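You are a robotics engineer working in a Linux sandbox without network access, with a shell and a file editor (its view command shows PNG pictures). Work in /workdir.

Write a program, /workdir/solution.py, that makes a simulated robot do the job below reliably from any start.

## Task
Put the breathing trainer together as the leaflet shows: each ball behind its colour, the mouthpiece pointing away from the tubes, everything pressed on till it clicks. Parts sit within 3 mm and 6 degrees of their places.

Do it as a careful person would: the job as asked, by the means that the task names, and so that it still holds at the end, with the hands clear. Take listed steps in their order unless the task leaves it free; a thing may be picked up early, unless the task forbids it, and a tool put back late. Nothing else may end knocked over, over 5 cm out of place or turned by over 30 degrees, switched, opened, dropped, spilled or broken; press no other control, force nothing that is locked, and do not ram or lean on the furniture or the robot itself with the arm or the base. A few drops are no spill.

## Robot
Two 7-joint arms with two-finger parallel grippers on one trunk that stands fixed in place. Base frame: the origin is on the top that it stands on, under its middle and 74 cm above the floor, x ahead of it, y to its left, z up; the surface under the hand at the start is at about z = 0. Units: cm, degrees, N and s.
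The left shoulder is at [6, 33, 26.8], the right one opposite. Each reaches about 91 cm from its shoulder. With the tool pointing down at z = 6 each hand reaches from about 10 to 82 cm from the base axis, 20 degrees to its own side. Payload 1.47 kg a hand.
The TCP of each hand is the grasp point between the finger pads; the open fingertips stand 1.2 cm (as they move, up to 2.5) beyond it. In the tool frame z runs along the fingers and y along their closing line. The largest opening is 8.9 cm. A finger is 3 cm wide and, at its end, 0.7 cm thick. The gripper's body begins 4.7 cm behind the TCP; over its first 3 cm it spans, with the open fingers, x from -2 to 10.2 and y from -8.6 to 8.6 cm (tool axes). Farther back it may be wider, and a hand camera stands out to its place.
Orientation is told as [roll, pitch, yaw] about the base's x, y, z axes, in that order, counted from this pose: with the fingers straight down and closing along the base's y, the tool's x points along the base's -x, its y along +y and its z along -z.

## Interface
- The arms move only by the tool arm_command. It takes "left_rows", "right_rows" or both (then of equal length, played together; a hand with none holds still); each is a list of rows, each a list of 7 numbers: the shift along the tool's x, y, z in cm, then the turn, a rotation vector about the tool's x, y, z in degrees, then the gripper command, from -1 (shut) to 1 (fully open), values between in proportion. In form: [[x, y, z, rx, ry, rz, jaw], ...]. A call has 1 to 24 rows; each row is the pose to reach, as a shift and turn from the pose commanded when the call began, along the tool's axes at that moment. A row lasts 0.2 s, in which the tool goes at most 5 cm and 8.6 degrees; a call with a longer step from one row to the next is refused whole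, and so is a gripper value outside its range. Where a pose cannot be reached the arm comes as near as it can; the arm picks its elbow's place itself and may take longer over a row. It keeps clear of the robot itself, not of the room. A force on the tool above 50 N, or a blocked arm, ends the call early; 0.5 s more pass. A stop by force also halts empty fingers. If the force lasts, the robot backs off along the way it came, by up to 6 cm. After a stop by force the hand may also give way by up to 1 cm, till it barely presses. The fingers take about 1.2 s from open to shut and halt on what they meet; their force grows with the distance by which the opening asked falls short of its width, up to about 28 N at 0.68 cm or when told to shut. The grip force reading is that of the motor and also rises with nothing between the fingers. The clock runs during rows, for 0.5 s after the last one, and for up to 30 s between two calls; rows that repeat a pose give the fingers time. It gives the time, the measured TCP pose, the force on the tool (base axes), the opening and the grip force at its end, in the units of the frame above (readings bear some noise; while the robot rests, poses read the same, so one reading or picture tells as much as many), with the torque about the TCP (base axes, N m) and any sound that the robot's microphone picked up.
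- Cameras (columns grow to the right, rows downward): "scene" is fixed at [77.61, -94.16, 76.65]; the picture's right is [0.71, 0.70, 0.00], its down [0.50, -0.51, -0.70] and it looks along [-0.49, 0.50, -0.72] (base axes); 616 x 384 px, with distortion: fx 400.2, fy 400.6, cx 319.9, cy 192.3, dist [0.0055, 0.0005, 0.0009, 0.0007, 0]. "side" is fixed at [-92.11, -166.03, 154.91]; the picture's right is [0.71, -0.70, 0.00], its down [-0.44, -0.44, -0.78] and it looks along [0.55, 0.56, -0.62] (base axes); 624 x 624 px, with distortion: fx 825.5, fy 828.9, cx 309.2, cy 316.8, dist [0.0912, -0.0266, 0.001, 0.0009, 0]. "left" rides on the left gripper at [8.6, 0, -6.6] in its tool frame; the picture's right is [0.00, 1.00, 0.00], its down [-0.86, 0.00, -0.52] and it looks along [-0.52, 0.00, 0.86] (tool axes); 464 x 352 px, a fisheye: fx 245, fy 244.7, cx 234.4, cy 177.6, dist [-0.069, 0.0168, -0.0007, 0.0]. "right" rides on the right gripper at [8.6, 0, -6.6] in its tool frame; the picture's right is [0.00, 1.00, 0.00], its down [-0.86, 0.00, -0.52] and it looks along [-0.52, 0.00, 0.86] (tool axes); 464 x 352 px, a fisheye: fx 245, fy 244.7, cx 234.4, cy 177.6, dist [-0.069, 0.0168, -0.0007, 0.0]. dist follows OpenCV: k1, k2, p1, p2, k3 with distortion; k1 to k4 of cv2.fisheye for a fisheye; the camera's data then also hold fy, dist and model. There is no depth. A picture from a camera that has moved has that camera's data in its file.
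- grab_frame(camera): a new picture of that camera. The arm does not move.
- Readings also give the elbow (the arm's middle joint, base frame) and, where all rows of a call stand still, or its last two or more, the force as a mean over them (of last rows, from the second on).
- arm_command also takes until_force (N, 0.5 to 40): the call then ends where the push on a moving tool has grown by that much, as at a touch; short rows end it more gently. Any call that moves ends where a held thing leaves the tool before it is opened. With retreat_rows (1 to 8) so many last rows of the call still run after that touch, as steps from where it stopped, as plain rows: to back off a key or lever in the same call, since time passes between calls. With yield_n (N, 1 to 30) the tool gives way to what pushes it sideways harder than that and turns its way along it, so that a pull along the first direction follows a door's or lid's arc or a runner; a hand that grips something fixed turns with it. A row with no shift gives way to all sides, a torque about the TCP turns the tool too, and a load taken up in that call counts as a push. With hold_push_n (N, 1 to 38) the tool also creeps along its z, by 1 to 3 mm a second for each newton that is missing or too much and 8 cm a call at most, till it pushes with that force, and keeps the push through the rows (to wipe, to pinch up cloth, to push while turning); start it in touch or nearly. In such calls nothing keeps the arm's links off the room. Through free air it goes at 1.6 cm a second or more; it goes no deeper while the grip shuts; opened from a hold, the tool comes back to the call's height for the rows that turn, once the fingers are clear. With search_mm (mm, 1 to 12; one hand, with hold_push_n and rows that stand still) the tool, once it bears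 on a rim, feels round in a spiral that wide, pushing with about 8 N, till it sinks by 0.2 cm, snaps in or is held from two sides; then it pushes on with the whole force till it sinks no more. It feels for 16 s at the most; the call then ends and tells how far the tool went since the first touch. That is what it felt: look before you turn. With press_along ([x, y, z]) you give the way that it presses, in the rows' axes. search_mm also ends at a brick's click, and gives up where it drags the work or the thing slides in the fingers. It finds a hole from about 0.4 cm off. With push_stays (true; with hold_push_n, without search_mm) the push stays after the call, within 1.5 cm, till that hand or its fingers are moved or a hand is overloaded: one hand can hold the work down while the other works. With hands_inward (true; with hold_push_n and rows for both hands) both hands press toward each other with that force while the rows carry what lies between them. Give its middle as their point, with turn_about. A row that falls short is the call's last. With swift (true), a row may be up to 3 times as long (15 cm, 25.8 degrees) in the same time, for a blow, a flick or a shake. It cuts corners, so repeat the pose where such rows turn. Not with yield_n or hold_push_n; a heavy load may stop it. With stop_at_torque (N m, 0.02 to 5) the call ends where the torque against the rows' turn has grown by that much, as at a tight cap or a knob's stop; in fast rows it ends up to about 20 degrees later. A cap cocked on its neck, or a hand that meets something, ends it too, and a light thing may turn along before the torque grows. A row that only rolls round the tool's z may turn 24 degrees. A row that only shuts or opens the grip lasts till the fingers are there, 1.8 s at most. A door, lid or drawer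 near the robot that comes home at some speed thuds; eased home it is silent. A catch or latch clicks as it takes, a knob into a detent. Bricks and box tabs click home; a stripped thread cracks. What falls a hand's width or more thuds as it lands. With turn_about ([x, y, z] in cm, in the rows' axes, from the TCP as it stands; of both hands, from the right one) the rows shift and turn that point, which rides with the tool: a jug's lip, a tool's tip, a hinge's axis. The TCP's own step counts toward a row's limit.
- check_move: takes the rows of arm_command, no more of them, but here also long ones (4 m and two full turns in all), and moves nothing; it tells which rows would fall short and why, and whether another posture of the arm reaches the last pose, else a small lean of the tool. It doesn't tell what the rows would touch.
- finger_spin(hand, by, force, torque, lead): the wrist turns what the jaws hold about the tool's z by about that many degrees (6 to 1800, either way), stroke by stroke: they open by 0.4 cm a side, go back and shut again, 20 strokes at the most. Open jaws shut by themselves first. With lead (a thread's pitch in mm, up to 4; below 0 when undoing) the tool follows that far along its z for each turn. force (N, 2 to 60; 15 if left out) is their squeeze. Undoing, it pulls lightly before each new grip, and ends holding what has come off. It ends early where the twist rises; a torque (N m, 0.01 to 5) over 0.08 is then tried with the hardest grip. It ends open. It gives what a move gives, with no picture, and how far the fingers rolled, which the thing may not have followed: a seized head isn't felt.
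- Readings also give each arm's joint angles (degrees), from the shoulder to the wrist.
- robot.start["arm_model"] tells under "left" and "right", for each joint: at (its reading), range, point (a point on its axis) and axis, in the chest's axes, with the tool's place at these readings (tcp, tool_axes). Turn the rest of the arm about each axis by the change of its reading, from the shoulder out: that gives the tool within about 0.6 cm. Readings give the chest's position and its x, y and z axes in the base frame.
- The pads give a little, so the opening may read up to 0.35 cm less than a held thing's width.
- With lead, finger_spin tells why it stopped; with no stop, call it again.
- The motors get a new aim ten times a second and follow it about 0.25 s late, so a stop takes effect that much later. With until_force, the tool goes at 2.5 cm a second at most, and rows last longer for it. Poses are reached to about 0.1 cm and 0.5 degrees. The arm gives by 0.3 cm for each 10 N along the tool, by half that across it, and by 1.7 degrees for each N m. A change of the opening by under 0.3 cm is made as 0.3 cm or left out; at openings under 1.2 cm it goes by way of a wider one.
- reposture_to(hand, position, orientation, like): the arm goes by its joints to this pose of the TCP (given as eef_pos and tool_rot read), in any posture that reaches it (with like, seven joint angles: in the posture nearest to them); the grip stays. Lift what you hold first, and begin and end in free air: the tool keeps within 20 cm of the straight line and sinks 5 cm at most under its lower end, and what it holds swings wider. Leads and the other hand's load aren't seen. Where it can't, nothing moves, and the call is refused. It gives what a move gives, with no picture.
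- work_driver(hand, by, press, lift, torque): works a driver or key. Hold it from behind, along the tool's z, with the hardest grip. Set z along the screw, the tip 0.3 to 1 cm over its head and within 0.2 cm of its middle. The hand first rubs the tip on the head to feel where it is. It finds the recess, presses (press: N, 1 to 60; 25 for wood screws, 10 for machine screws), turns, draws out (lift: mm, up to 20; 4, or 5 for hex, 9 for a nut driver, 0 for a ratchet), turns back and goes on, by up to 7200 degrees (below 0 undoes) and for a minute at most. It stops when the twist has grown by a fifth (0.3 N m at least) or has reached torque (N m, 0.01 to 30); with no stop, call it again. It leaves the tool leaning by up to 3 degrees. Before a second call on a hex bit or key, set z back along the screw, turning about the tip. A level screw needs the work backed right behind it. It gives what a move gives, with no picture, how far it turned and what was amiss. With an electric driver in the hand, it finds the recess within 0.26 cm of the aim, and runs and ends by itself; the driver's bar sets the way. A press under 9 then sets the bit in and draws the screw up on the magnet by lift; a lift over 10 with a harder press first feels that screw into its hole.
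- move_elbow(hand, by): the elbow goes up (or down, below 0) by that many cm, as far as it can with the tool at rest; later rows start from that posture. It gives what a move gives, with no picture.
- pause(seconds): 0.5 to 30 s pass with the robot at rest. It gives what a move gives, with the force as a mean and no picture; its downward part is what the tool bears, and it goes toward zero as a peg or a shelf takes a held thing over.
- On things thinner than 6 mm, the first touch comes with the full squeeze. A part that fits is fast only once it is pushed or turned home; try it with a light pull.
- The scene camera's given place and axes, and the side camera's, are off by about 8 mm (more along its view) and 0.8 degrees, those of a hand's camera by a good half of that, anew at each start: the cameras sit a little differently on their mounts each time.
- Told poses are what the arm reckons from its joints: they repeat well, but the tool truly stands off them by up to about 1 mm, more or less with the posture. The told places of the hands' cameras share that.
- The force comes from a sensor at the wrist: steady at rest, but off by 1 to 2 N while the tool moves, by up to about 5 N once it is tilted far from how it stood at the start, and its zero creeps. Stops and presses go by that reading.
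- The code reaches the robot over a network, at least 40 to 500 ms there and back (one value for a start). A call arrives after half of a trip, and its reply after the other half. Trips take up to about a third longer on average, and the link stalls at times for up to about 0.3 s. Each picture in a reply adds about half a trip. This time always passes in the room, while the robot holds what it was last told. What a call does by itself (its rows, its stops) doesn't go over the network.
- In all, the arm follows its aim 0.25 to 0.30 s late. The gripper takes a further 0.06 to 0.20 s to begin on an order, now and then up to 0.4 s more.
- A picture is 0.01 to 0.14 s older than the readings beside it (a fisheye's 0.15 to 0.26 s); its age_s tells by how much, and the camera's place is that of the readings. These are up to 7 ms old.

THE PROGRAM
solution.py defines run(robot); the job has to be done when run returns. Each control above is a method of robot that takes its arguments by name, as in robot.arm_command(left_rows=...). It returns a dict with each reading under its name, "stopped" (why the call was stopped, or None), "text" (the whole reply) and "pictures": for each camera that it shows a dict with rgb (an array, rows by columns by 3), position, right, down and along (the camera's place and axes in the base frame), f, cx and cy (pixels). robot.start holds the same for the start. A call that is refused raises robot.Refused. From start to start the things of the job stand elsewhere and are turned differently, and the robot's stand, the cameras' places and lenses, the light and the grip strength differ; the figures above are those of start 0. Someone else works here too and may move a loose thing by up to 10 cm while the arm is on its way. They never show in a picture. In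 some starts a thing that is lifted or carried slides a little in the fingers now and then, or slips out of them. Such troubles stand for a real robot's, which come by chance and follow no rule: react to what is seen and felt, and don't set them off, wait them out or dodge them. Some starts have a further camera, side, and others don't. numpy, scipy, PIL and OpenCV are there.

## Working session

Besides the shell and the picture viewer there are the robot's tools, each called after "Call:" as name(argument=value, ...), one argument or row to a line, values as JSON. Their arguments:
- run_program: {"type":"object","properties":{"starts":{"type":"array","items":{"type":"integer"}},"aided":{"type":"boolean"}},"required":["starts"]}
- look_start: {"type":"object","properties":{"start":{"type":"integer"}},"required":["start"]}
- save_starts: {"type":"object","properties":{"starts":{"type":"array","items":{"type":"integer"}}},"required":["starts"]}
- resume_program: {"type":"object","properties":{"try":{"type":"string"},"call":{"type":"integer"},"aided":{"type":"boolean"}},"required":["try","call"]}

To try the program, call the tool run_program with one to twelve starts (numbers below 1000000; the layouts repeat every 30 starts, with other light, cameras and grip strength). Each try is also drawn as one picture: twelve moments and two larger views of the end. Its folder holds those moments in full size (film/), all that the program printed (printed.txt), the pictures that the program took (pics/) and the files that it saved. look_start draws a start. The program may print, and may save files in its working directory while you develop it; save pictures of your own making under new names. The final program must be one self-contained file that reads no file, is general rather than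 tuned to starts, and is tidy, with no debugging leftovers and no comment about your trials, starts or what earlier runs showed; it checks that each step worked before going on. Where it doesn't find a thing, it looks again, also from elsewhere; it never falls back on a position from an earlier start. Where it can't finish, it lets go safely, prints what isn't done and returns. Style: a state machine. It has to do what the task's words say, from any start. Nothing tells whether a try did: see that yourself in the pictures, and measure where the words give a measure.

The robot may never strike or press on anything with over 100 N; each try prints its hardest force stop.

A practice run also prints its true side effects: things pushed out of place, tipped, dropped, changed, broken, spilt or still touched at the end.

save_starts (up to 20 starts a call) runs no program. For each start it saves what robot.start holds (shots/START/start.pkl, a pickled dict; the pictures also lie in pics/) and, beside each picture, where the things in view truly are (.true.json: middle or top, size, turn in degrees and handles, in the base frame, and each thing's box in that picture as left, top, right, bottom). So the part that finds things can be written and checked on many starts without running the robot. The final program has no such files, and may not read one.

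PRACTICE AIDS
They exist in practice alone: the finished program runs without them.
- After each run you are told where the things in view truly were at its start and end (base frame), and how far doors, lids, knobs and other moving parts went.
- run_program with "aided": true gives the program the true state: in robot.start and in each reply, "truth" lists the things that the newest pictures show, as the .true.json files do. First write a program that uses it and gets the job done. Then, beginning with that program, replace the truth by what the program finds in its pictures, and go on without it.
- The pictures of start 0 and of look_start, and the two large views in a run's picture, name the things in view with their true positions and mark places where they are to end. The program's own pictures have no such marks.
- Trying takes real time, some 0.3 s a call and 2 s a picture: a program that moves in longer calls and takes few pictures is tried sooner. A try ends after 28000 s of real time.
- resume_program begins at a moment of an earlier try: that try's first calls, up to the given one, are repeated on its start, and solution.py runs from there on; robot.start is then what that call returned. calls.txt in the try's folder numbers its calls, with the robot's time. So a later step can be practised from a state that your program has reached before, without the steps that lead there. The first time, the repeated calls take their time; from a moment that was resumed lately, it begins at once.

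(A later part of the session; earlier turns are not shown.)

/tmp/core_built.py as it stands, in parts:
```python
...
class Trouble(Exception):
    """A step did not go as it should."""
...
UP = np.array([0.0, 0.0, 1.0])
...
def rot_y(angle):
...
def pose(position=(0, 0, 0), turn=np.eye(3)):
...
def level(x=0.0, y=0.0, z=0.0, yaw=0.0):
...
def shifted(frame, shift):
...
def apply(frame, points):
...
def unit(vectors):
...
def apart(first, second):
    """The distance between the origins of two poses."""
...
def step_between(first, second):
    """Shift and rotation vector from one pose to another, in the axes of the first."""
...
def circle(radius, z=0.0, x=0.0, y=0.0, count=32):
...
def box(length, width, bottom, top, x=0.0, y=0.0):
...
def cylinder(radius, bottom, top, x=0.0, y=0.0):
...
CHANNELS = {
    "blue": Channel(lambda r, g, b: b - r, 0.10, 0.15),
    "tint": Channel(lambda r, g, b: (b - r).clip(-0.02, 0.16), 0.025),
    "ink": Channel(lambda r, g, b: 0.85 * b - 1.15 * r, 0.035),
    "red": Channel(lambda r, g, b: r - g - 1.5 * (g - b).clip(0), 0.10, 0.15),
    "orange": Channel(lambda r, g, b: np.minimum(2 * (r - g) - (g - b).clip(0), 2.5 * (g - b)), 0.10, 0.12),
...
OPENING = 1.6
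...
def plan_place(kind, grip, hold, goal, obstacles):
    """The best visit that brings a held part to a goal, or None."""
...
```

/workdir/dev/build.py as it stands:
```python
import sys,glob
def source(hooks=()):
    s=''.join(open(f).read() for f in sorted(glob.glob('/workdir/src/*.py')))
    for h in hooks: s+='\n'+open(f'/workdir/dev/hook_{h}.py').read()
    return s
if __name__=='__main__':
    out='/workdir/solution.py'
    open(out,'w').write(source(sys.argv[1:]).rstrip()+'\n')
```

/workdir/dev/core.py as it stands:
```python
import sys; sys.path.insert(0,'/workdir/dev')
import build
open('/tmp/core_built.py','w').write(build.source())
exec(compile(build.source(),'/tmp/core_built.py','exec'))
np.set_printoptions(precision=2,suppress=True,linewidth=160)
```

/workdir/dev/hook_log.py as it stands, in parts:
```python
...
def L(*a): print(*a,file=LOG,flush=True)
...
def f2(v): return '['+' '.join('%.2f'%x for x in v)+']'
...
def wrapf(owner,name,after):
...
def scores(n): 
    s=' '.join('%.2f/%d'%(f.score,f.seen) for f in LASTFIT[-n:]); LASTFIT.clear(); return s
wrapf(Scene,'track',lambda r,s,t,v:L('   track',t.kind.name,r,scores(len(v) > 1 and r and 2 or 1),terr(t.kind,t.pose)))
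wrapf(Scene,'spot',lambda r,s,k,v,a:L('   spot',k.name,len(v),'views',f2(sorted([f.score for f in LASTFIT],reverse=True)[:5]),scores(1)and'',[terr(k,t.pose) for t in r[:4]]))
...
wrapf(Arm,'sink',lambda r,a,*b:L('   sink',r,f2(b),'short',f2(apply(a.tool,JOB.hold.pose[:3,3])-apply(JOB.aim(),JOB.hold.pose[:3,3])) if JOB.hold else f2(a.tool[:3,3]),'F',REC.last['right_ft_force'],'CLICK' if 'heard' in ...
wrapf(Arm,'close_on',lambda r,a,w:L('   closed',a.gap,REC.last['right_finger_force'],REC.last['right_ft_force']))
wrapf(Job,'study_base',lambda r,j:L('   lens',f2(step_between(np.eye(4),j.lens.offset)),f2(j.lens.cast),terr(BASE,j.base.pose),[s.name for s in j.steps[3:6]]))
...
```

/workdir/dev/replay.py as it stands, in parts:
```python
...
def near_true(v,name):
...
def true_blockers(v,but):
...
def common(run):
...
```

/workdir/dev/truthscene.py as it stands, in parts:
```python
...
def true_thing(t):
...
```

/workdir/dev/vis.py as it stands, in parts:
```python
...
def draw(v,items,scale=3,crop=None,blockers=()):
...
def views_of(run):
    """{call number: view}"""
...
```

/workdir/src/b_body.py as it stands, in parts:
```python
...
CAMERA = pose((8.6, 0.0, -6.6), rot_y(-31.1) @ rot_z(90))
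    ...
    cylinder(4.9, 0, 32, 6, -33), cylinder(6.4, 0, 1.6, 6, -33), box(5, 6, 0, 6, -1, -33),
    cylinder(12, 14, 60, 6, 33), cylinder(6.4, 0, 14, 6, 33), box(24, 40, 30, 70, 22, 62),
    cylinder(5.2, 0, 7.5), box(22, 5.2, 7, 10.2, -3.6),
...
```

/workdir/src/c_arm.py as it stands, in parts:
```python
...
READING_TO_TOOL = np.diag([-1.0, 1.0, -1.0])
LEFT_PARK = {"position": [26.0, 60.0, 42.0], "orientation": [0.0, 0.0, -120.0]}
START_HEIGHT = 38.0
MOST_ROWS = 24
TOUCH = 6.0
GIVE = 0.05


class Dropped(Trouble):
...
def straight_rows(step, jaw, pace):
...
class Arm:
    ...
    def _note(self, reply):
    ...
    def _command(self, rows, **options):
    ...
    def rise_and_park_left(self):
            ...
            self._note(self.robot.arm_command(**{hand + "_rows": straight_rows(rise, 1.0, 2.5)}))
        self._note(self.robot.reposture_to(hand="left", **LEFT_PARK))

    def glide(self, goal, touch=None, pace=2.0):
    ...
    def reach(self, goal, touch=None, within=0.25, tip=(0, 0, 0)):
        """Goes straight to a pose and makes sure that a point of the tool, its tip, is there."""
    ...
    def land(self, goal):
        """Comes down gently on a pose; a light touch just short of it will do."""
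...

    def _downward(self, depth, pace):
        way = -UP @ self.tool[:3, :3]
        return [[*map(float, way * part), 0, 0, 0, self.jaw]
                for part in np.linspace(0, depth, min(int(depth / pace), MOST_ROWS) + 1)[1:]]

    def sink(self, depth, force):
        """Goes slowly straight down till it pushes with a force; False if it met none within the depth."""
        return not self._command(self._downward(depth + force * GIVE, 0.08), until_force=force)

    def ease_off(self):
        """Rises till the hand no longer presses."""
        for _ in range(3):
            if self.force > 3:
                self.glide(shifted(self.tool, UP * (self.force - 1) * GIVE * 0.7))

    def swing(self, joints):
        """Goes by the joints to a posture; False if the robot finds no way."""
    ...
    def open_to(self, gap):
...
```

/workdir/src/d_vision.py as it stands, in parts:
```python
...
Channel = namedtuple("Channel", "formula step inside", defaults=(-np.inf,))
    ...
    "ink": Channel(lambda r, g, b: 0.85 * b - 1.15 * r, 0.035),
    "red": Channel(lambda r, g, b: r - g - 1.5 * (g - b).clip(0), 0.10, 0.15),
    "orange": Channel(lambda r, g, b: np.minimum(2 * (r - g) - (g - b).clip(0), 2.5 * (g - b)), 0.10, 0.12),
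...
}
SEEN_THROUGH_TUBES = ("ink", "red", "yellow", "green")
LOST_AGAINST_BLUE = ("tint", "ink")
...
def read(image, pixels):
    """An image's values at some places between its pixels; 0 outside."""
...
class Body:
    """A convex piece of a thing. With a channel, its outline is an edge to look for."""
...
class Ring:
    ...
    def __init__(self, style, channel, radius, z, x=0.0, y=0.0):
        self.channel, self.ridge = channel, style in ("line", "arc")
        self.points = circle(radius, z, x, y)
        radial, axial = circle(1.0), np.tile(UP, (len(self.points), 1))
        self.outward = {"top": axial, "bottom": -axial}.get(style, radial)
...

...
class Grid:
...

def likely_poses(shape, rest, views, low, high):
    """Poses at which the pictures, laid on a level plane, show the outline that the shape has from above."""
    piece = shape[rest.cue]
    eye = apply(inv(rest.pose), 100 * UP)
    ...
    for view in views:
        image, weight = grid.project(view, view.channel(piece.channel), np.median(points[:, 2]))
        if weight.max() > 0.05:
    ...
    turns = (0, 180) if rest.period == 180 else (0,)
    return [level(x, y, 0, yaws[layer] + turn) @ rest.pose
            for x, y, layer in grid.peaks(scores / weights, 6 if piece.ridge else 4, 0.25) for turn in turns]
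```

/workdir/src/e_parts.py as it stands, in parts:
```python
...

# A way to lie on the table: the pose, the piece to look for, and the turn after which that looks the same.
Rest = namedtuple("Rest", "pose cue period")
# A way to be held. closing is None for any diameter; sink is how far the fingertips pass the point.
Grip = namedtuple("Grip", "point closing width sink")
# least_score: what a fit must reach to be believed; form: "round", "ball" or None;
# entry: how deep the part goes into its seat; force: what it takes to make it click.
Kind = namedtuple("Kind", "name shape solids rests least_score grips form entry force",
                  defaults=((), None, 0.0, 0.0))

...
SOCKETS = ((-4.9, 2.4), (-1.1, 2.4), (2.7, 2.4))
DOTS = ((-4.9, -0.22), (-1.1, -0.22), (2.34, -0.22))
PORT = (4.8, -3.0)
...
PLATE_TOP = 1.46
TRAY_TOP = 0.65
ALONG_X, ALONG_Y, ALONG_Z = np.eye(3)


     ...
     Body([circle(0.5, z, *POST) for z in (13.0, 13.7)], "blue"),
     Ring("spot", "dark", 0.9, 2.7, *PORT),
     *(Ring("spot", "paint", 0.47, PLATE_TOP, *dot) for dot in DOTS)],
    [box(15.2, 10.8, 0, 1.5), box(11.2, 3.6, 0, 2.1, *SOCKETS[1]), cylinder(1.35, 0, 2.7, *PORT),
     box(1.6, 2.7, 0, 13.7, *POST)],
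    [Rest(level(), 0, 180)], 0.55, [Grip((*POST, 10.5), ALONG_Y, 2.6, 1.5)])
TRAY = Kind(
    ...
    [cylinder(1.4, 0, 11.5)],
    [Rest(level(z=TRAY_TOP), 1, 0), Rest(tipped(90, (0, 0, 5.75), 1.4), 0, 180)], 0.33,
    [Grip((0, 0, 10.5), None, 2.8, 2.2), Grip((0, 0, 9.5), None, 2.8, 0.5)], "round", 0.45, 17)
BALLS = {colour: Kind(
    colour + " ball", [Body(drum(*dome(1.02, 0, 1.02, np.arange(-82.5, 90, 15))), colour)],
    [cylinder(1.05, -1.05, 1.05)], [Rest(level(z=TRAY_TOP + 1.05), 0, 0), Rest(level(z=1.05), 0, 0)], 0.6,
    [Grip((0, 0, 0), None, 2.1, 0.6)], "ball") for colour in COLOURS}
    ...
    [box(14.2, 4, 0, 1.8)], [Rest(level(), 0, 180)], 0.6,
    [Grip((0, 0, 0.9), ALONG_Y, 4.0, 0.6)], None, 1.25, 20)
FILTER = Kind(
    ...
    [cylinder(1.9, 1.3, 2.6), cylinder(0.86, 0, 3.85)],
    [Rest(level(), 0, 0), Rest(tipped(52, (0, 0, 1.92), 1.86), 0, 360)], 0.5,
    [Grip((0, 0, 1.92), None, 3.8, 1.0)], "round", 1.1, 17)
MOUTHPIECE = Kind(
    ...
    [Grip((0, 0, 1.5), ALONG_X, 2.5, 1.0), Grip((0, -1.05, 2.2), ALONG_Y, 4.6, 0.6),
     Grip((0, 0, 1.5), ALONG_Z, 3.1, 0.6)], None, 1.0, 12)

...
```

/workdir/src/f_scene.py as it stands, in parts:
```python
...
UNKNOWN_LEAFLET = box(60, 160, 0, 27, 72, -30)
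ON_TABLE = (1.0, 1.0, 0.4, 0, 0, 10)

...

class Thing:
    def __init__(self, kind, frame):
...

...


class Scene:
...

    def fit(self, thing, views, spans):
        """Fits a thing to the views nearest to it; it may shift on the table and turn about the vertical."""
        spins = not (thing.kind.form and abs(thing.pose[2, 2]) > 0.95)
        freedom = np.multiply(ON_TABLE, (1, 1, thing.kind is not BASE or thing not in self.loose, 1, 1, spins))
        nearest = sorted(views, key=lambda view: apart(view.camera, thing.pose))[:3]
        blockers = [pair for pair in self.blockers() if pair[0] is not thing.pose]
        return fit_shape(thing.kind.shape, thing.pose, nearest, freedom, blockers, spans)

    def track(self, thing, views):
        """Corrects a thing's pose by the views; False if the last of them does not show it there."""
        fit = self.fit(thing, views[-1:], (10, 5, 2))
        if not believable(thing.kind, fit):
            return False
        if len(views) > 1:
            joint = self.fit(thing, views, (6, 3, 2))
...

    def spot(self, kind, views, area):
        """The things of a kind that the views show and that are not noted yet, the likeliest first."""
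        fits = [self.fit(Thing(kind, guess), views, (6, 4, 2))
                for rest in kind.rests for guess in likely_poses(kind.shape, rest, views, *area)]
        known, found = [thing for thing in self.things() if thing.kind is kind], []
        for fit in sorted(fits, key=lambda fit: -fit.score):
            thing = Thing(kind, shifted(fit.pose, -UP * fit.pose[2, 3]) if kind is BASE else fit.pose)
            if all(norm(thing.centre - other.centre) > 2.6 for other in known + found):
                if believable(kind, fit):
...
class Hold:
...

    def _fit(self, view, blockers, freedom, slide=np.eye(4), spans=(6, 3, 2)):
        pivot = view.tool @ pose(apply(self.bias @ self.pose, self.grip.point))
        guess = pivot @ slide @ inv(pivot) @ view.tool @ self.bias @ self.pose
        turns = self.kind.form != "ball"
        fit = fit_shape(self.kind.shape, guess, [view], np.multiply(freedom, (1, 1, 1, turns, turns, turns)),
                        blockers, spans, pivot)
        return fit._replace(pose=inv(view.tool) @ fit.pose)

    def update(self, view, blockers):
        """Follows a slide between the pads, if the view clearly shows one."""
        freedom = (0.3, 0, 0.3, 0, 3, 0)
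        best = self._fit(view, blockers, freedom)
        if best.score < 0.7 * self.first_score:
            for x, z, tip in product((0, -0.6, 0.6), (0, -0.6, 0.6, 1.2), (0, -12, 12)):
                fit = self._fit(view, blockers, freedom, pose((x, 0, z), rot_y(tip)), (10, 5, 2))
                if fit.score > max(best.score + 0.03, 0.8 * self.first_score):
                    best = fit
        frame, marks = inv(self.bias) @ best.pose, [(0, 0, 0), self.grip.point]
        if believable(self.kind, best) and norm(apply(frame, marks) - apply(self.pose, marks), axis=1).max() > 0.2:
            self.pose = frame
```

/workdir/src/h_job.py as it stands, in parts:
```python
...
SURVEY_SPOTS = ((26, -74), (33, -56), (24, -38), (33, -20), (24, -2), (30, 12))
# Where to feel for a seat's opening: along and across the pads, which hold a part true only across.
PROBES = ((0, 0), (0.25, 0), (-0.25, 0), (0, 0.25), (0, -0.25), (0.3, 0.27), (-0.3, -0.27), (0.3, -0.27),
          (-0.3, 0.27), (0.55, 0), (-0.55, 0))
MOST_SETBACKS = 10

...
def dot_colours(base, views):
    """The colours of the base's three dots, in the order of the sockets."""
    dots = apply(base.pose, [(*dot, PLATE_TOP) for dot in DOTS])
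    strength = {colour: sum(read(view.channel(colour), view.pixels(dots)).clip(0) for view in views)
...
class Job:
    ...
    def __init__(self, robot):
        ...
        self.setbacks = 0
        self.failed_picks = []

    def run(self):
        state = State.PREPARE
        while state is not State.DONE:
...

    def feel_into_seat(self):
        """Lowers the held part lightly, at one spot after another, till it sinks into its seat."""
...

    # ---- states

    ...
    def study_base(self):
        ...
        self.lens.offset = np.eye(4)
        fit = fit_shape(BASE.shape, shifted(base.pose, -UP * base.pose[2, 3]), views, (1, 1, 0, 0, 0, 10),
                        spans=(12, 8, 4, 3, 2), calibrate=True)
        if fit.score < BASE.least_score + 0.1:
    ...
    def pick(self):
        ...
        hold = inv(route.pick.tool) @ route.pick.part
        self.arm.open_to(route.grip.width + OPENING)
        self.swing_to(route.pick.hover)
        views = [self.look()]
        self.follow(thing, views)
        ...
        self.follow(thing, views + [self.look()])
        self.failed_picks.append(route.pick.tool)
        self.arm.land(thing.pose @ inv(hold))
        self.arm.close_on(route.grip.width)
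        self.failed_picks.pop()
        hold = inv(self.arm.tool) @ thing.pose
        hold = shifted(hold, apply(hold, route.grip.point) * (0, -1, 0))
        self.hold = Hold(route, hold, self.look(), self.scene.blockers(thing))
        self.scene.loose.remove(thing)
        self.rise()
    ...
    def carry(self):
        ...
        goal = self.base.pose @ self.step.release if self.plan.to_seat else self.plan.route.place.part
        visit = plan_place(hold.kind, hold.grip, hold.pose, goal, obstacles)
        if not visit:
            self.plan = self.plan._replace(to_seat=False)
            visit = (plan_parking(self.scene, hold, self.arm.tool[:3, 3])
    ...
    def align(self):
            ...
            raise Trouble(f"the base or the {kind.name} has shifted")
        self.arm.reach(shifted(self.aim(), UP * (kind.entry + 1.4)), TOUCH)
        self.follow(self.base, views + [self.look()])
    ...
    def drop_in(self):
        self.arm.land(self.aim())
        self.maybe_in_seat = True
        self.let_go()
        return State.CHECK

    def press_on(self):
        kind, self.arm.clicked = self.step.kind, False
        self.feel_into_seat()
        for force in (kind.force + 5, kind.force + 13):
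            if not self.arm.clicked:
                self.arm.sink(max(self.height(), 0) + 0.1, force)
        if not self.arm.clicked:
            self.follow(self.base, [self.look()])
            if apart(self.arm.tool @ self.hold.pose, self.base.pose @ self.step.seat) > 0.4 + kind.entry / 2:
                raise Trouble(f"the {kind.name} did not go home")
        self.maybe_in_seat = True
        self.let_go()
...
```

```bash
cd /workdir && python3 - <<'E'
import re
def sub(f,a,b,n=1):
    s=open('src/'+f).read(); assert s.count(a)>=1,(f,a); open('src/'+f,'w').write(s.replace(a,b) if n==0 else s.replace(a,b,n))
sub('b_body.py','cylinder(12, 14, 60, 6, 33), cylinder(6.4, 0, 14, 6, 33), box(24, 40, 30, 70, 22, 62),','cylinder(9, 14, 62, 6, 33), cylinder(6.4, 0, 14, 6, 33), cylinder(8, 14, 45, 12.8, 36.2),')
sub('c_arm.py','''LEFT_PARK = {"position": [26.0, 60.0, 42.0], "orientation": [0.0, 0.0, -120.0]}
''','''LEFT_ARM_WAY = (
    {"position": [26.0, 60.0, 42.0], "orientation": [0.0, 0.0, -120.0]},
    {"position": [-10.5, 68.5, 50.0], "orientation": [0.0, 0.0, -65.0], "like": [-115, -5, 0, 80, 0, 105, 0]})
''')
sub('c_arm.py','''        self._note(self.robot.reposture_to(hand="left", **LEFT_PARK))
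''','''        for station in LEFT_ARM_WAY:
            self._note(self.robot.reposture_to(hand="left", **station))
''')
sub('c_arm.py','''    def _downward(self, depth, pace):
        way = -UP @ self.tool[:3, :3]
        return [[*map(float, way * part), 0, 0, 0, self.jaw]
                for part in np.linspace(0, depth, min(int(depth / pace), MOST_ROWS) + 1)[1:]]

    def sink(self, depth, force):
        """Goes slowly straight down till it pushes with a force; False if it met none within the depth."""
        return not self._command(self._downward(depth + force * GIVE, 0.08), until_force=force)
''','''    def sink(self, depth, force):
        """Goes slowly straight down till it pushes with a force; False if it met none within the depth."""
        step = step_between(self.tool, shifted(self.tool, -UP * (depth + force * GIVE)))
        pace = max(0.08, norm(step) / (MOST_ROWS - 1))
        return not self._command(straight_rows(step, self.jaw, pace), until_force=force)

    def feel_in(self, force):
        """Feels round for the opening that the held part bears on, and presses the part down into it."""
        self._command([[0, 0, 0, 0, 0, 0, self.jaw]] * 4, hold_push_n=force, search_mm=SEARCH_MM,
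                      press_along=(-UP @ self.tool[:3, :3]).tolist())
''')
sub('c_arm.py','GIVE = 0.05\n','GIVE = 0.05\nSEARCH_MM = 6\n')
sub('d_vision.py','''    "red": Channel''','''    "shade": Channel(lambda r, g, b: -(r + g) / 2, 0.06),
    "red": Channel''')
sub('d_vision.py','SEEN_THROUGH_TUBES = ("ink", ','SEEN_THROUGH_TUBES = ("ink", "shade", ')
sub('d_vision.py','def likely_poses(shape, rest, views, low, high):','def likely_poses(shape, rest, floor, views, low, high):')
sub('d_vision.py','np.median(points[:, 2]))','floor + np.median(points[:, 2]))')
sub('d_vision.py','level(x, y, 0, yaws[layer] + turn)','level(x, y, floor, yaws[layer] + turn)')
sub('e_parts.py','''# A way to lie on the table: the pose, the piece to look for, and the turn after which that looks the same.
Rest = namedtuple("Rest", "pose cue period")''','''# A way to lie: the pose on the table, the piece to look for, the turn after which that looks the same,
# and the heights of the surfaces to look on.
Rest = namedtuple("Rest", "pose cue period floors", defaults=((0.0,),))''')
sub('e_parts.py','''# entry: how deep the part goes into its seat; force: what it takes to make it click.
Kind = namedtuple("Kind", "name shape solids rests least_score grips form entry force",
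                  defaults=((), None, 0.0, 0.0))''','''# entry: how deep the part goes into its seat; force: what it takes to make it click;
# held_shape: what shows of it between the fingers, if that is not its shape.
Kind = namedtuple("Kind", "name shape solids rests least_score grips form entry force held_shape",
                  defaults=((), None, 0.0, 0.0, None))''')
sub('e_parts.py','DOTS = ((-4.9, -0.22), (-1.1, -0.22), (2.34, -0.22))','DOTS = ((-4.9, -0.2), (-1.11, -0.2), (2.28, -0.2))\nDOT_TOP = 1.67')
sub('e_parts.py','TRAY_TOP = 0.65\n','TRAY_TOP = 0.65\nFLOORS = np.array([0.0, TRAY_TOP, PLATE_TOP])\n')
sub('e_parts.py','Ring("spot", "dark", 0.9, 2.7, *PORT)','Ring("spot", "dark", 0.91, 2.7, *PORT)')
sub('e_parts.py','Ring("spot", "paint", 0.47, PLATE_TOP, *dot)','Ring("spot", "paint", 0.42, DOT_TOP, *dot)')
sub('e_parts.py','[Rest(level(z=TRAY_TOP), 1, 0), Rest(tipped','[Rest(level(), 1, 0, (TRAY_TOP, 0.0)), Rest(tipped')
sub('e_parts.py','"round", 0.45, 17)','''"round", 0.57, 17,
    [Ring("line", "shade", 1.42, 10.42), Ring("arc", "shade", 1.42, 1.08)])''')
sub('e_parts.py','[Rest(level(z=TRAY_TOP + 1.05), 0, 0), Rest(level(z=1.05), 0, 0)], 0.6','[Rest(level(z=1.05), 0, 0, (TRAY_TOP, 0.0))], 0.6')
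sub('e_parts.py','"round", 1.1, 17)','"round", 1.15, 17)')
sub('e_parts.py','None, 1.0, 12)','None, 0.9, 12)')
sub('e_parts.py','None, 1.25, 20)','None, 1.25, 21)')
sub('f_scene.py','ON_TABLE = (1.0, 1.0, 0.4, 0, 0, 10)','ON_TABLE = (1.0, 1.0, 0, 0, 0, 10)')
sub('f_scene.py','''    def fit(self, thing, views, spans):
        """Fits a thing to the views nearest to it; it may shift on the table and turn about the vertical."""
        spins = not (thing.kind.form and abs(thing.pose[2, 2]) > 0.95)
        freedom = np.multiply(ON_TABLE, (1, 1, thing.kind is not BASE or thing not in self.loose, 1, 1, spins))
        nearest = sorted(views, key=lambda view: apart(view.camera, thing.pose))[:3]
        blockers = [pair for pair in self.blockers() if pair[0] is not thing.pose]
        return fit_shape(thing.kind.shape, thing.pose, nearest, freedom, blockers, spans)
''','''    def fit(self, thing, views, spans):
        """Fits a thing to the views nearest to it; it may shift on its floor and turn about the vertical.

        Two or more views also tell which floor that is.
        """
        spins = not (thing.kind.form and abs(thing.pose[2, 2]) > 0.95)
        freedom, frame = np.multiply(ON_TABLE, (1, 1, 1, 1, 1, spins)), thing.pose
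        nearest = sorted(views, key=lambda view: apart(view.camera, frame))[:3]
        blockers = [pair for pair in self.blockers() if pair[0] is not frame]
        if len(views) > 1 and thing.kind.form:
            frame = fit_shape(thing.kind.shape, frame, nearest, freedom + (0, 0, 0.4, 0, 0, 0), blockers, spans).pose
            frame, spans = settled(thing.kind, frame), spans[-2:]
        return fit_shape(thing.kind.shape, frame, nearest, freedom, blockers, spans)
''')
sub('f_scene.py','''        fits = [self.fit(Thing(kind, guess), views, (6, 4, 2))
                for rest in kind.rests for guess in likely_poses(kind.shape, rest, views, *area)]
''','''        fits = [self.fit(Thing(kind, guess), views, (6, 4, 2)) for rest in kind.rests for floor in rest.floors
                for guess in likely_poses(kind.shape, rest, floor, views, *area)]
''')
sub('f_scene.py','''            thing = Thing(kind, shifted(fit.pose, -UP * fit.pose[2, 3]) if kind is BASE else fit.pose)
''','''            thing = Thing(kind, fit.pose)
''')
sub('f_scene.py','''class Thing:''','''def settled(kind, frame):
    """A part's pose, moved up or down to rest on the nearest floor."""
    rest = min(kind.rests, key=lambda rest: norm(rest.pose[2, :3] - frame[2, :3]))
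    gaps = rest.pose[2, 3] + FLOORS - frame[2, 3]
    return shifted(frame, UP * gaps[np.argmin(abs(gaps))])


class Thing:''')
s=open('src/f_scene.py').read(); i=s.index('    def _fit(self, view, blockers, freedom')
s=s[:i]+'''    def _fit(self, view, blockers, freedom, slide=np.eye(4), spans=(6, 3, 2)):
        pivot = view.tool @ pose(apply(self.bias @ self.pose, self.grip.point))
        guess = pivot @ slide @ inv(pivot) @ view.tool @ self.bias @ self.pose
        turns = self.kind.form != "ball"
        fit = fit_shape(self.kind.held_shape or self.kind.shape, guess, [view],
                        np.multiply(freedom, (1, 1, 1, turns, turns, turns)), blockers, spans, pivot)
        return fit._replace(pose=inv(view.tool) @ fit.pose)

    def update(self, view, blockers):
        """Follows a slide between the pads, if the view clearly shows one."""
        freedom = (0.15, 0, 0.15, 0, 1.5, 0)
        best = self._fit(view, blockers, freedom, spans=(10, 5, 2))
        if best.seen >= 20 and best.score < 0.7 * self.first_score:
            for far, tip in product((-0.5, 0.5, -1, 1, -1.5, 1.5), (0, -10, 10)):
                fit = self._fit(view, blockers, freedom, pose(far * ACROSS_SIGHT, rot_y(tip)), (10, 5, 2))
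                if believable(self.kind, fit) and fit.score > max(best.score + 0.05, 0.8 * self.first_score):
                    best = fit
        frame, marks = inv(self.bias) @ best.pose, [(0, 0, 0), self.grip.point]
        if believable(self.kind, best) and norm(apply(frame, marks) - apply(self.pose, marks), axis=1).max() > 0.15:
            self.pose = frame
'''
s=s.replace('ON_TABLE = (1.0, 1.0, 0, 0, 0, 10)\n','ON_TABLE = (1.0, 1.0, 0, 0, 0, 10)\nACROSS_SIGHT = unit(np.cross(ALONG_Y, -CAMERA[:3, 3]))\n')
open('src/f_scene.py','w').write(s)
s=open('src/h_job.py').read()
s=s[:s.index('# Where to feel for')]+s[s.index('MOST_SETBACKS = 10'):]
s=s[:s.index('    def feel_into_seat')]+s[s.index('    # ---- states'):]
open('src/h_job.py','w').write(s)
sub('h_job.py','(*dot, PLATE_TOP)','(*dot, DOT_TOP)')
sub('h_job.py','''shifted(base.pose, -UP * base.pose[2, 3]), views, (1, 1, 0, 0, 0, 10),
                        spans=(12, 8, 4, 3, 2), calibrate=True)''','''base.pose, views, ON_TABLE, spans=(12, 8, 4, 3, 2), calibrate=True)''')
sub('h_job.py','''        self.arm.open_to(route.grip.width + OPENING)
        self.swing_to(route.pick.hover)
''','''        self.failed_picks.append(route.pick.tool)
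        self.arm.open_to(route.grip.width + OPENING)
        self.swing_to(route.pick.hover)
''')
sub('h_job.py','''        self.failed_picks.append(route.pick.tool)
        self.arm.land''','''        self.arm.land''')
sub('h_job.py','''        self.hold = Hold(route, hold, self.look(), self.scene.blockers(thing))
''','''        self.hold, self.failed_presses = Hold(route, hold, self.look(), self.scene.blockers(thing)), 0
''')
sub('h_job.py','''        self.failed_picks = []

''','''        self.failed_picks = []
        self.failed_presses = 0

''')
sub('h_job.py','''        visit = plan_place(hold.kind, hold.grip, hold.pose, goal, obstacles)
        if not visit:
''','''        visit = plan_place(hold.kind, hold.grip, hold.pose, goal, obstacles)
        if not visit or self.failed_presses >= 3:
''')
sub('h_job.py','UP * (kind.entry + 1.4)), TOUCH)','UP * (kind.entry + 1.3)), TOUCH)')
sub('h_job.py','''        self.feel_into_seat()
        for force in (kind.force + 5, kind.force + 13):
            if not self.arm.clicked:
                self.arm.sink(max(self.height(), 0) + 0.1, force)
        if not self.arm.clicked:
            self.follow(self.base, [self.look()])
            if apart(self.arm.tool @ self.hold.pose, self.base.pose @ self.step.seat) > 0.4 + kind.entry / 2:
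                raise Trouble(f"the {kind.name} did not go home")
''','''        self.failed_presses += 1
        self.arm.reach(shifted(self.aim(), UP * (kind.entry + 0.8)), TOUCH, within=0.1, tip=self.hold.pose[:3, 3])
        if not self.arm.sink(self.height() + 0.6, 3):
            raise Trouble(f"the {kind.name} met nothing at its seat")
        for force in (kind.force + 5, kind.force + 12):
            if not self.arm.clicked:
                self.arm.feel_in(force)
        if not self.arm.clicked:
            self.follow(self.base, [self.look()])
            miss = inv(self.base.pose @ self.step.seat) @ self.arm.tool @ self.hold.pose
            if norm(miss[:2, 3]) > 0.5 or miss[2, 3] > kind.entry - 0.3 or self.failed_presses < 2:
                raise Trouble(f"the {kind.name} did not go home")
''')
sub('h_job.py','''        self.arm.land(self.aim())
        self.maybe_in_seat = True
''','''        self.arm.land(self.aim())
        self.follow(self.base, [self.look()])
        if apart(self.arm.tool, self.aim()) > 0.6:
            raise Trouble(f"the {self.hold.kind.name} is not over its tube")
        self.maybe_in_seat = True
''')
s=open('dev/hook_log.py').read()
s=s.replace("wrapf(Arm,'close_on'","""wrapf(Arm,'feel_in',lambda r,a,f:L('   feel',f,'short',f2(apply(a.tool,JOB.hold.pose[:3,3])-apply(JOB.aim(),JOB.hold.pose[:3,3])),'went',re.findall('first touch: (.*)',REC.last['text']),re.findall('heard:.*',REC.last['text']),(REC.last['stopped'] or '')[31:90],'t',REC.last['t'],'n',REC.n))
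wrapf(Arm,'close_on'""")
s=s.replace("scores(len(v) > 1 and r and 2 or 1)","scores(3)")
open('dev/hook_log.py','w').write(s)
E
python3 dev/build.py log && cd dev && cat > t.py <<'E'
from replay import *
import os
S={'now':TUBE.shape,'ink':[Body(drum((1.35, 0), (1.35, 11.5)), None, clear=True),*TUBE.shape[1:]],'shade':[Body(drum((1.35, 0), (1.35, 11.5)), None, clear=True),*TUBE.held_shape]}
R={k:[] for k in S}
for run in sorted(r for r in os.listdir('/workdir/runs') if r[:3] in('012','013')):
    V=views_of(run); txt=open(f'/workdir/runs/{run}/log.txt').read()
    for m in re.finditer(r"plan \('tube', True.*\nPICK call (\d+)",txt):
        ns=[n for n in V if n>int(m[1])][:2]
        for j,n in enumerate(ns):
            v=V[n]; t=near_true(v,'tube')
            if not t or t['tilt']>3 or norm(apply(inv(v.tool),t['centre'])[:2])>5: continue
            th=true_thing(t); bl=true_blockers(v,t); p=shifted(th.pose,common(run)*(1,1,0))
            for k,s in S.items():
                f=fit_shape(s,p,[v],(1,1,0,0,0,0),bl,(10,5,2)); g=max(fit_shape(s,shifted(p,d),[v],(1,1,0,0,0,0),bl,(10,5,2)).score for d in ((2.5,0,0),(0,-2.5,0),(-2.2,2.2,0)))
                R[k].append((j,f.score,norm((f.pose-p)[:2,3]),g,f.seen))
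for k,r in R.items():
    r=np.array(r)
    for j in (0,1): x=r[r[:,0]==j]; print(k,j,len(x),'score',np.percentile(x[:,1],(0,10,50)),'err',np.percentile(x[:,2],(50,90,100)),'false',np.percentile(x[:,3],(50,90,100)),'seen',x[:,4].min())
E
python3 t.py
```

```text
now 0 24 score [0.15 0.43 0.55] err [0.06 0.14 0.21] false [0.17 0.24 0.31] seen 83.0
now 1 23 score [0.46 0.56 0.67] err [0.07 0.12 0.17] false [0.17 0.23 0.29] seen 104.0
ink 0 24 score [0.26 0.41 0.63] err [0.08 0.14 0.2 ] false [0.21 0.27 0.31] seen 34.0
ink 1 23 score [0.54 0.68 0.81] err [0.07 0.13 0.18] false [0.16 0.22 0.28] seen 46.0
shade 0 24 score [0.23 0.26 0.54] err [0.11 0.16 0.21] false [0.22 0.32 0.36] seen 34.0
shade 1 23 score [0.5  0.63 0.78] err [0.07 0.14 0.18] false [0.24 0.29 0.31] seen 46.0
```

```bash
cd /workdir/dev && cat > t.py <<'E'
from replay import *
import os
out=[]
for run in sorted(r for r in os.listdir('/workdir/runs') if r[:3] in('012','013')):
    V=views_of(run); txt=open(f'/workdir/runs/{run}/log.txt').read()
    for m in re.finditer(r"plan \('tube', True.*\nPICK call (\d+)",txt):
        ns=[n for n in V if n>int(m[1])][:1]
        for j,n in enumerate(ns):
            v=V[n]; t=near_true(v,'tube')
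            if not t or t['tilt']>3 or norm(apply(inv(v.tool),t['centre'])[:2])>5: continue
            th=true_thing(t); bl=true_blockers(v,t); p=shifted(th.pose,common(run)*(1,1,0))
            f=fit_shape(TUBE.shape,p,[v],(1,1,0,0,0,0),bl,(10,5,2))
            a=draw(v,[(TUBE.shape,f.pose)],3,300,bl); cv2.putText(a,'%s %.2f'%(run[-2:],f.score),(3,14),0,.5,(255,255,0),1); out.append((f.score,a))
out.sort(key=lambda x:x[0]); ims=[a for _,a in out[:8]]
cv2.imwrite('/tmp/m.png',np.vstack([np.hstack(ims[:4]),np.hstack(ims[4:])])[...,::-1])
E
python3 t.py
```

```text
(no output)
```

View /tmp/m.png

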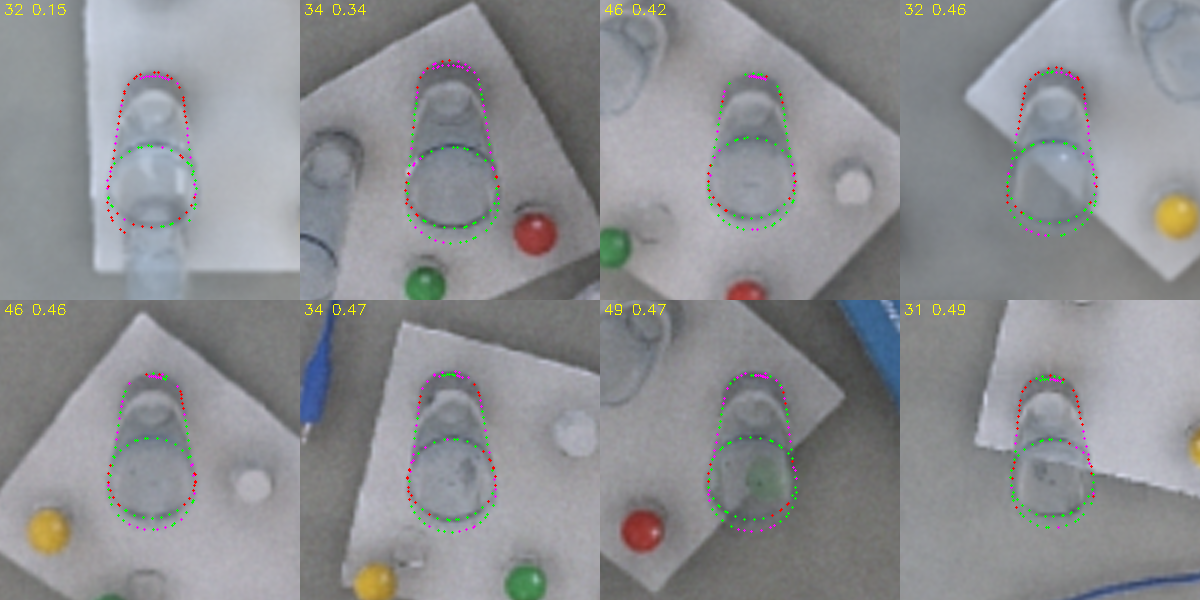

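```bash
cd /workdir/dev && cat > t.py <<'E'
from replay import *
import os
CHANNELS['mix']=Channel(lambda r,g,b:0.5*b-1.2*r,0.035); CHANNELS['ink2']=Channel(CHANNELS['ink'].formula,0.02); CHANNELS['sh2']=Channel(CHANNELS['shade'].formula,0.03)
CHANNELS['tint2']=Channel(CHANNELS['tint'].formula,0.015)
B=Body(drum((1.35, 0), (1.35, 11.5)), None, clear=True)
S={c:[B,Ring('line',c,1.42,10.42)] for c in('ink','shade','mix','ink2','sh2')}
S['mix+tint']=[Body(drum((1.35, 0), (1.35, 11.5)), 'tint2', clear=True),S['mix'][1]]
S['ink2+all']=[Body(drum((1.35, 0), (1.35, 11.5)), 'tint2', clear=True),S['ink2'][1],Ring('arc','ink2',1.42,1.08)]
import core; core.SEEN_THROUGH_TUBES+=('mix','ink2','sh2')
R={k:[] for k in S}
for run in sorted(r for r in os.listdir('/workdir/runs') if r[:3] in('012','013')):
    V=views_of(run); txt=open(f'/workdir/runs/{run}/log.txt').read()
    for m in re.finditer(r"plan \('tube', True.*\nPICK call (\d+)",txt):
        ns=[n for n in V if n>int(m[1])][:2]
        for j,n in enumerate(ns):
            v=V[n]; t=near_true(v,'tube')
            if not t or t['tilt']>3 or norm(apply(inv(v.tool),t['centre'])[:2])>5: continue
            th=true_thing(t); bl=true_blockers(v,t); p=shifted(th.pose,common(run)*(1,1,0))
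            for k,s in S.items():
                f=fit_shape(s,p,[v],(1,1,0,0,0,0),bl,(10,5,2)); g=max(fit_shape(s,shifted(p,d),[v],(1,1,0,0,0,0),bl,(10,5,2)).score for d in ((2.5,0,0),(0,-2.5,0),(-2.2,2.2,0)))
                R[k].append((j,f.score,norm((f.pose-p)[:2,3]),g,f.seen))
for k,r in R.items():
    r=np.array(r)
    for j in (0,1): x=r[r[:,0]==j]; print(k,j,len(x),'score',np.percentile(x[:,1],(0,10,50)),'err',np.percentile(x[:,2],(50,90,100)),'false',np.percentile(x[:,3],(50,90,100)),'seen',x[:,4].min())
E
python3 t.py
```

```text
ink 0 24 score [0.51 0.56 0.64] err [0.08 0.13 0.17] false [0.24 0.29 0.31] seen 34.0
ink 1 23 score [0.58 0.65 0.79] err [0.07 0.13 0.18] false [0.21 0.35 0.45] seen 36.0
shade 0 24 score [0.33 0.53 0.65] err [0.1  0.16 0.19] false [0.22 0.31 0.44] seen 34.0
shade 1 23 score [0.59 0.75 0.81] err [0.07 0.13 0.18] false [0.25 0.36 0.41] seen 36.0
mix 0 24 score [0.51 0.55 0.67] err [0.09 0.12 0.17] false [0.26 0.32 0.36] seen 34.0
mix 1 23 score [0.62 0.75 0.81] err [0.07 0.13 0.18] false [0.23 0.37 0.65] seen 36.0
ink2 0 24 score [0.51 0.56 0.66] err [0.08 0.12 0.18] false [0.24 0.31 0.35] seen 34.0
ink2 1 23 score [0.58 0.65 0.79] err [0.07 0.13 0.18] false [0.25 0.36 0.5 ] seen 36.0
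sh2 0 24 score [0.36 0.57 0.68] err [0.11 0.16 0.23] false [0.26 0.33 0.5 ] seen 34.0
sh2 1 23 score [0.59 0.75 0.81] err [0.07 0.13 0.18] false [0.3  0.39 0.44] seen 36.0
mix+tint 0 24 score [0.34 0.53 0.59] err [0.07 0.12 0.2 ] false [0.22 0.27 0.29] seen 83.0
mix+tint 1 23 score [0.45 0.57 0.69] err [0.07 0.13 0.16] false [0.23 0.26 0.28] seen 94.0
ink2+all 0 24 score [0.22 0.43 0.57] err [0.06 0.14 0.21] false [0.22 0.29 0.31] seen 83.0
ink2+all 1 23 score [0.49 0.59 0.69] err [0.07 0.12 0.17] false [0.23 0.29 0.3 ] seen 104.0
```

```bash
cd /workdir && cat > dev/ed.py <<'E'
def sub(f,a,b,n=1):
    f='/workdir/'+(f if '/' in f else 'src/'+f)
    s=open(f).read(); assert s.count(a)>=1,(f,a); open(f,'w').write(s.replace(a,b) if n==0 else s.replace(a,b,n))
def cut(f,a,b,new=''):
    f='/workdir/'+(f if '/' in f else 'src/'+f)
    s=open(f).read(); i=s.index(a); j=s.index(b,i) if b else len(s); open(f,'w').write(s[:i]+new+s[j:])
E
cd dev && python3 - <<'E'
from ed import *
cut('e_parts.py','# A way to lie','# A way to be held','''# A way to lie: the pose on the table, the turn after which it looks the same, the heights of the surfaces
# to look on, and what shows of the part then, if that is not its shape.
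Rest = namedtuple("Rest", "pose period floors shape", defaults=((0.0,), None))
''')
sub('e_parts.py','Rest(level(), 0, 180)','Rest(level(), 180)',0)
sub('e_parts.py','[Rest(level(), 1, 0, (TRAY_TOP, 0.0)), Rest(tipped(90, (0, 0, 5.75), 1.4), 0, 180)], 0.33,','''[Rest(level(), 0, (TRAY_TOP, 0.0), [Ring("line", "ink", 1.42, 10.42)]), Rest(tipped(90, (0, 0, 5.75), 1.4), 180)],
    0.42,''')
sub('e_parts.py','Rest(level(z=1.05), 0, 0, ','Rest(level(z=1.05), 0, ')
sub('e_parts.py','Rest(level(), 0, 0)','Rest(level(), 0)')
sub('e_parts.py',', 0, 360)',', 360)',0)
sub('d_vision.py','''        self.points = circle(radius, z, x, y)
''','''        self.centre, self.points = (x, y, z), circle(radius, z, x, y)
''')
sub('d_vision.py','piece = shape[rest.cue]','piece = shape[0]')
sub('f_scene.py','''def settled(kind, frame):
    """A part's pose, moved up or down to rest on the nearest floor."""
    rest = min(kind.rests, key=lambda rest: norm(rest.pose[2, :3] - frame[2, :3]))
''','''def rest_of(kind, frame):
    return min(kind.rests, key=lambda rest: norm(rest.pose[2, :3] - frame[2, :3]))


def settled(rest, frame):
    """A pose, moved up or down to rest on the nearest floor."""
''')
cut('f_scene.py','        spins = not (thing.kind.form','    def track','''        frame, rest = thing.pose, rest_of(thing.kind, thing.pose)
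        shape, freedom = rest.shape or thing.kind.shape, np.multiply(ON_TABLE, (1, 1, 1, 1, 1, rest.period > 0))
        nearest = sorted(views, key=lambda view: apart(view.camera, frame))[:3]
        blockers = [pair for pair in self.blockers() if pair[0] is not frame]
        if len(views) > 1 and len(rest.floors) > 1:
            frame = settled(rest, fit_shape(shape, frame, nearest, freedom + (0, 0, 0.4, 0, 0, 0), blockers, spans).pose)
            spans = spans[-2:]
        return fit_shape(shape, frame, nearest, freedom, blockers, spans)

''')
sub('f_scene.py','likely_poses(kind.shape, rest, floor','likely_poses(rest.shape or kind.shape, rest, floor')
E
cd .. && python3 dev/build.py log && python3 -c "
import sys; sys.path.insert(0,'dev')
from core import *; print(ACROSS_SIGHT)"
```

```text
[ 0.61 -0.    0.79]
```

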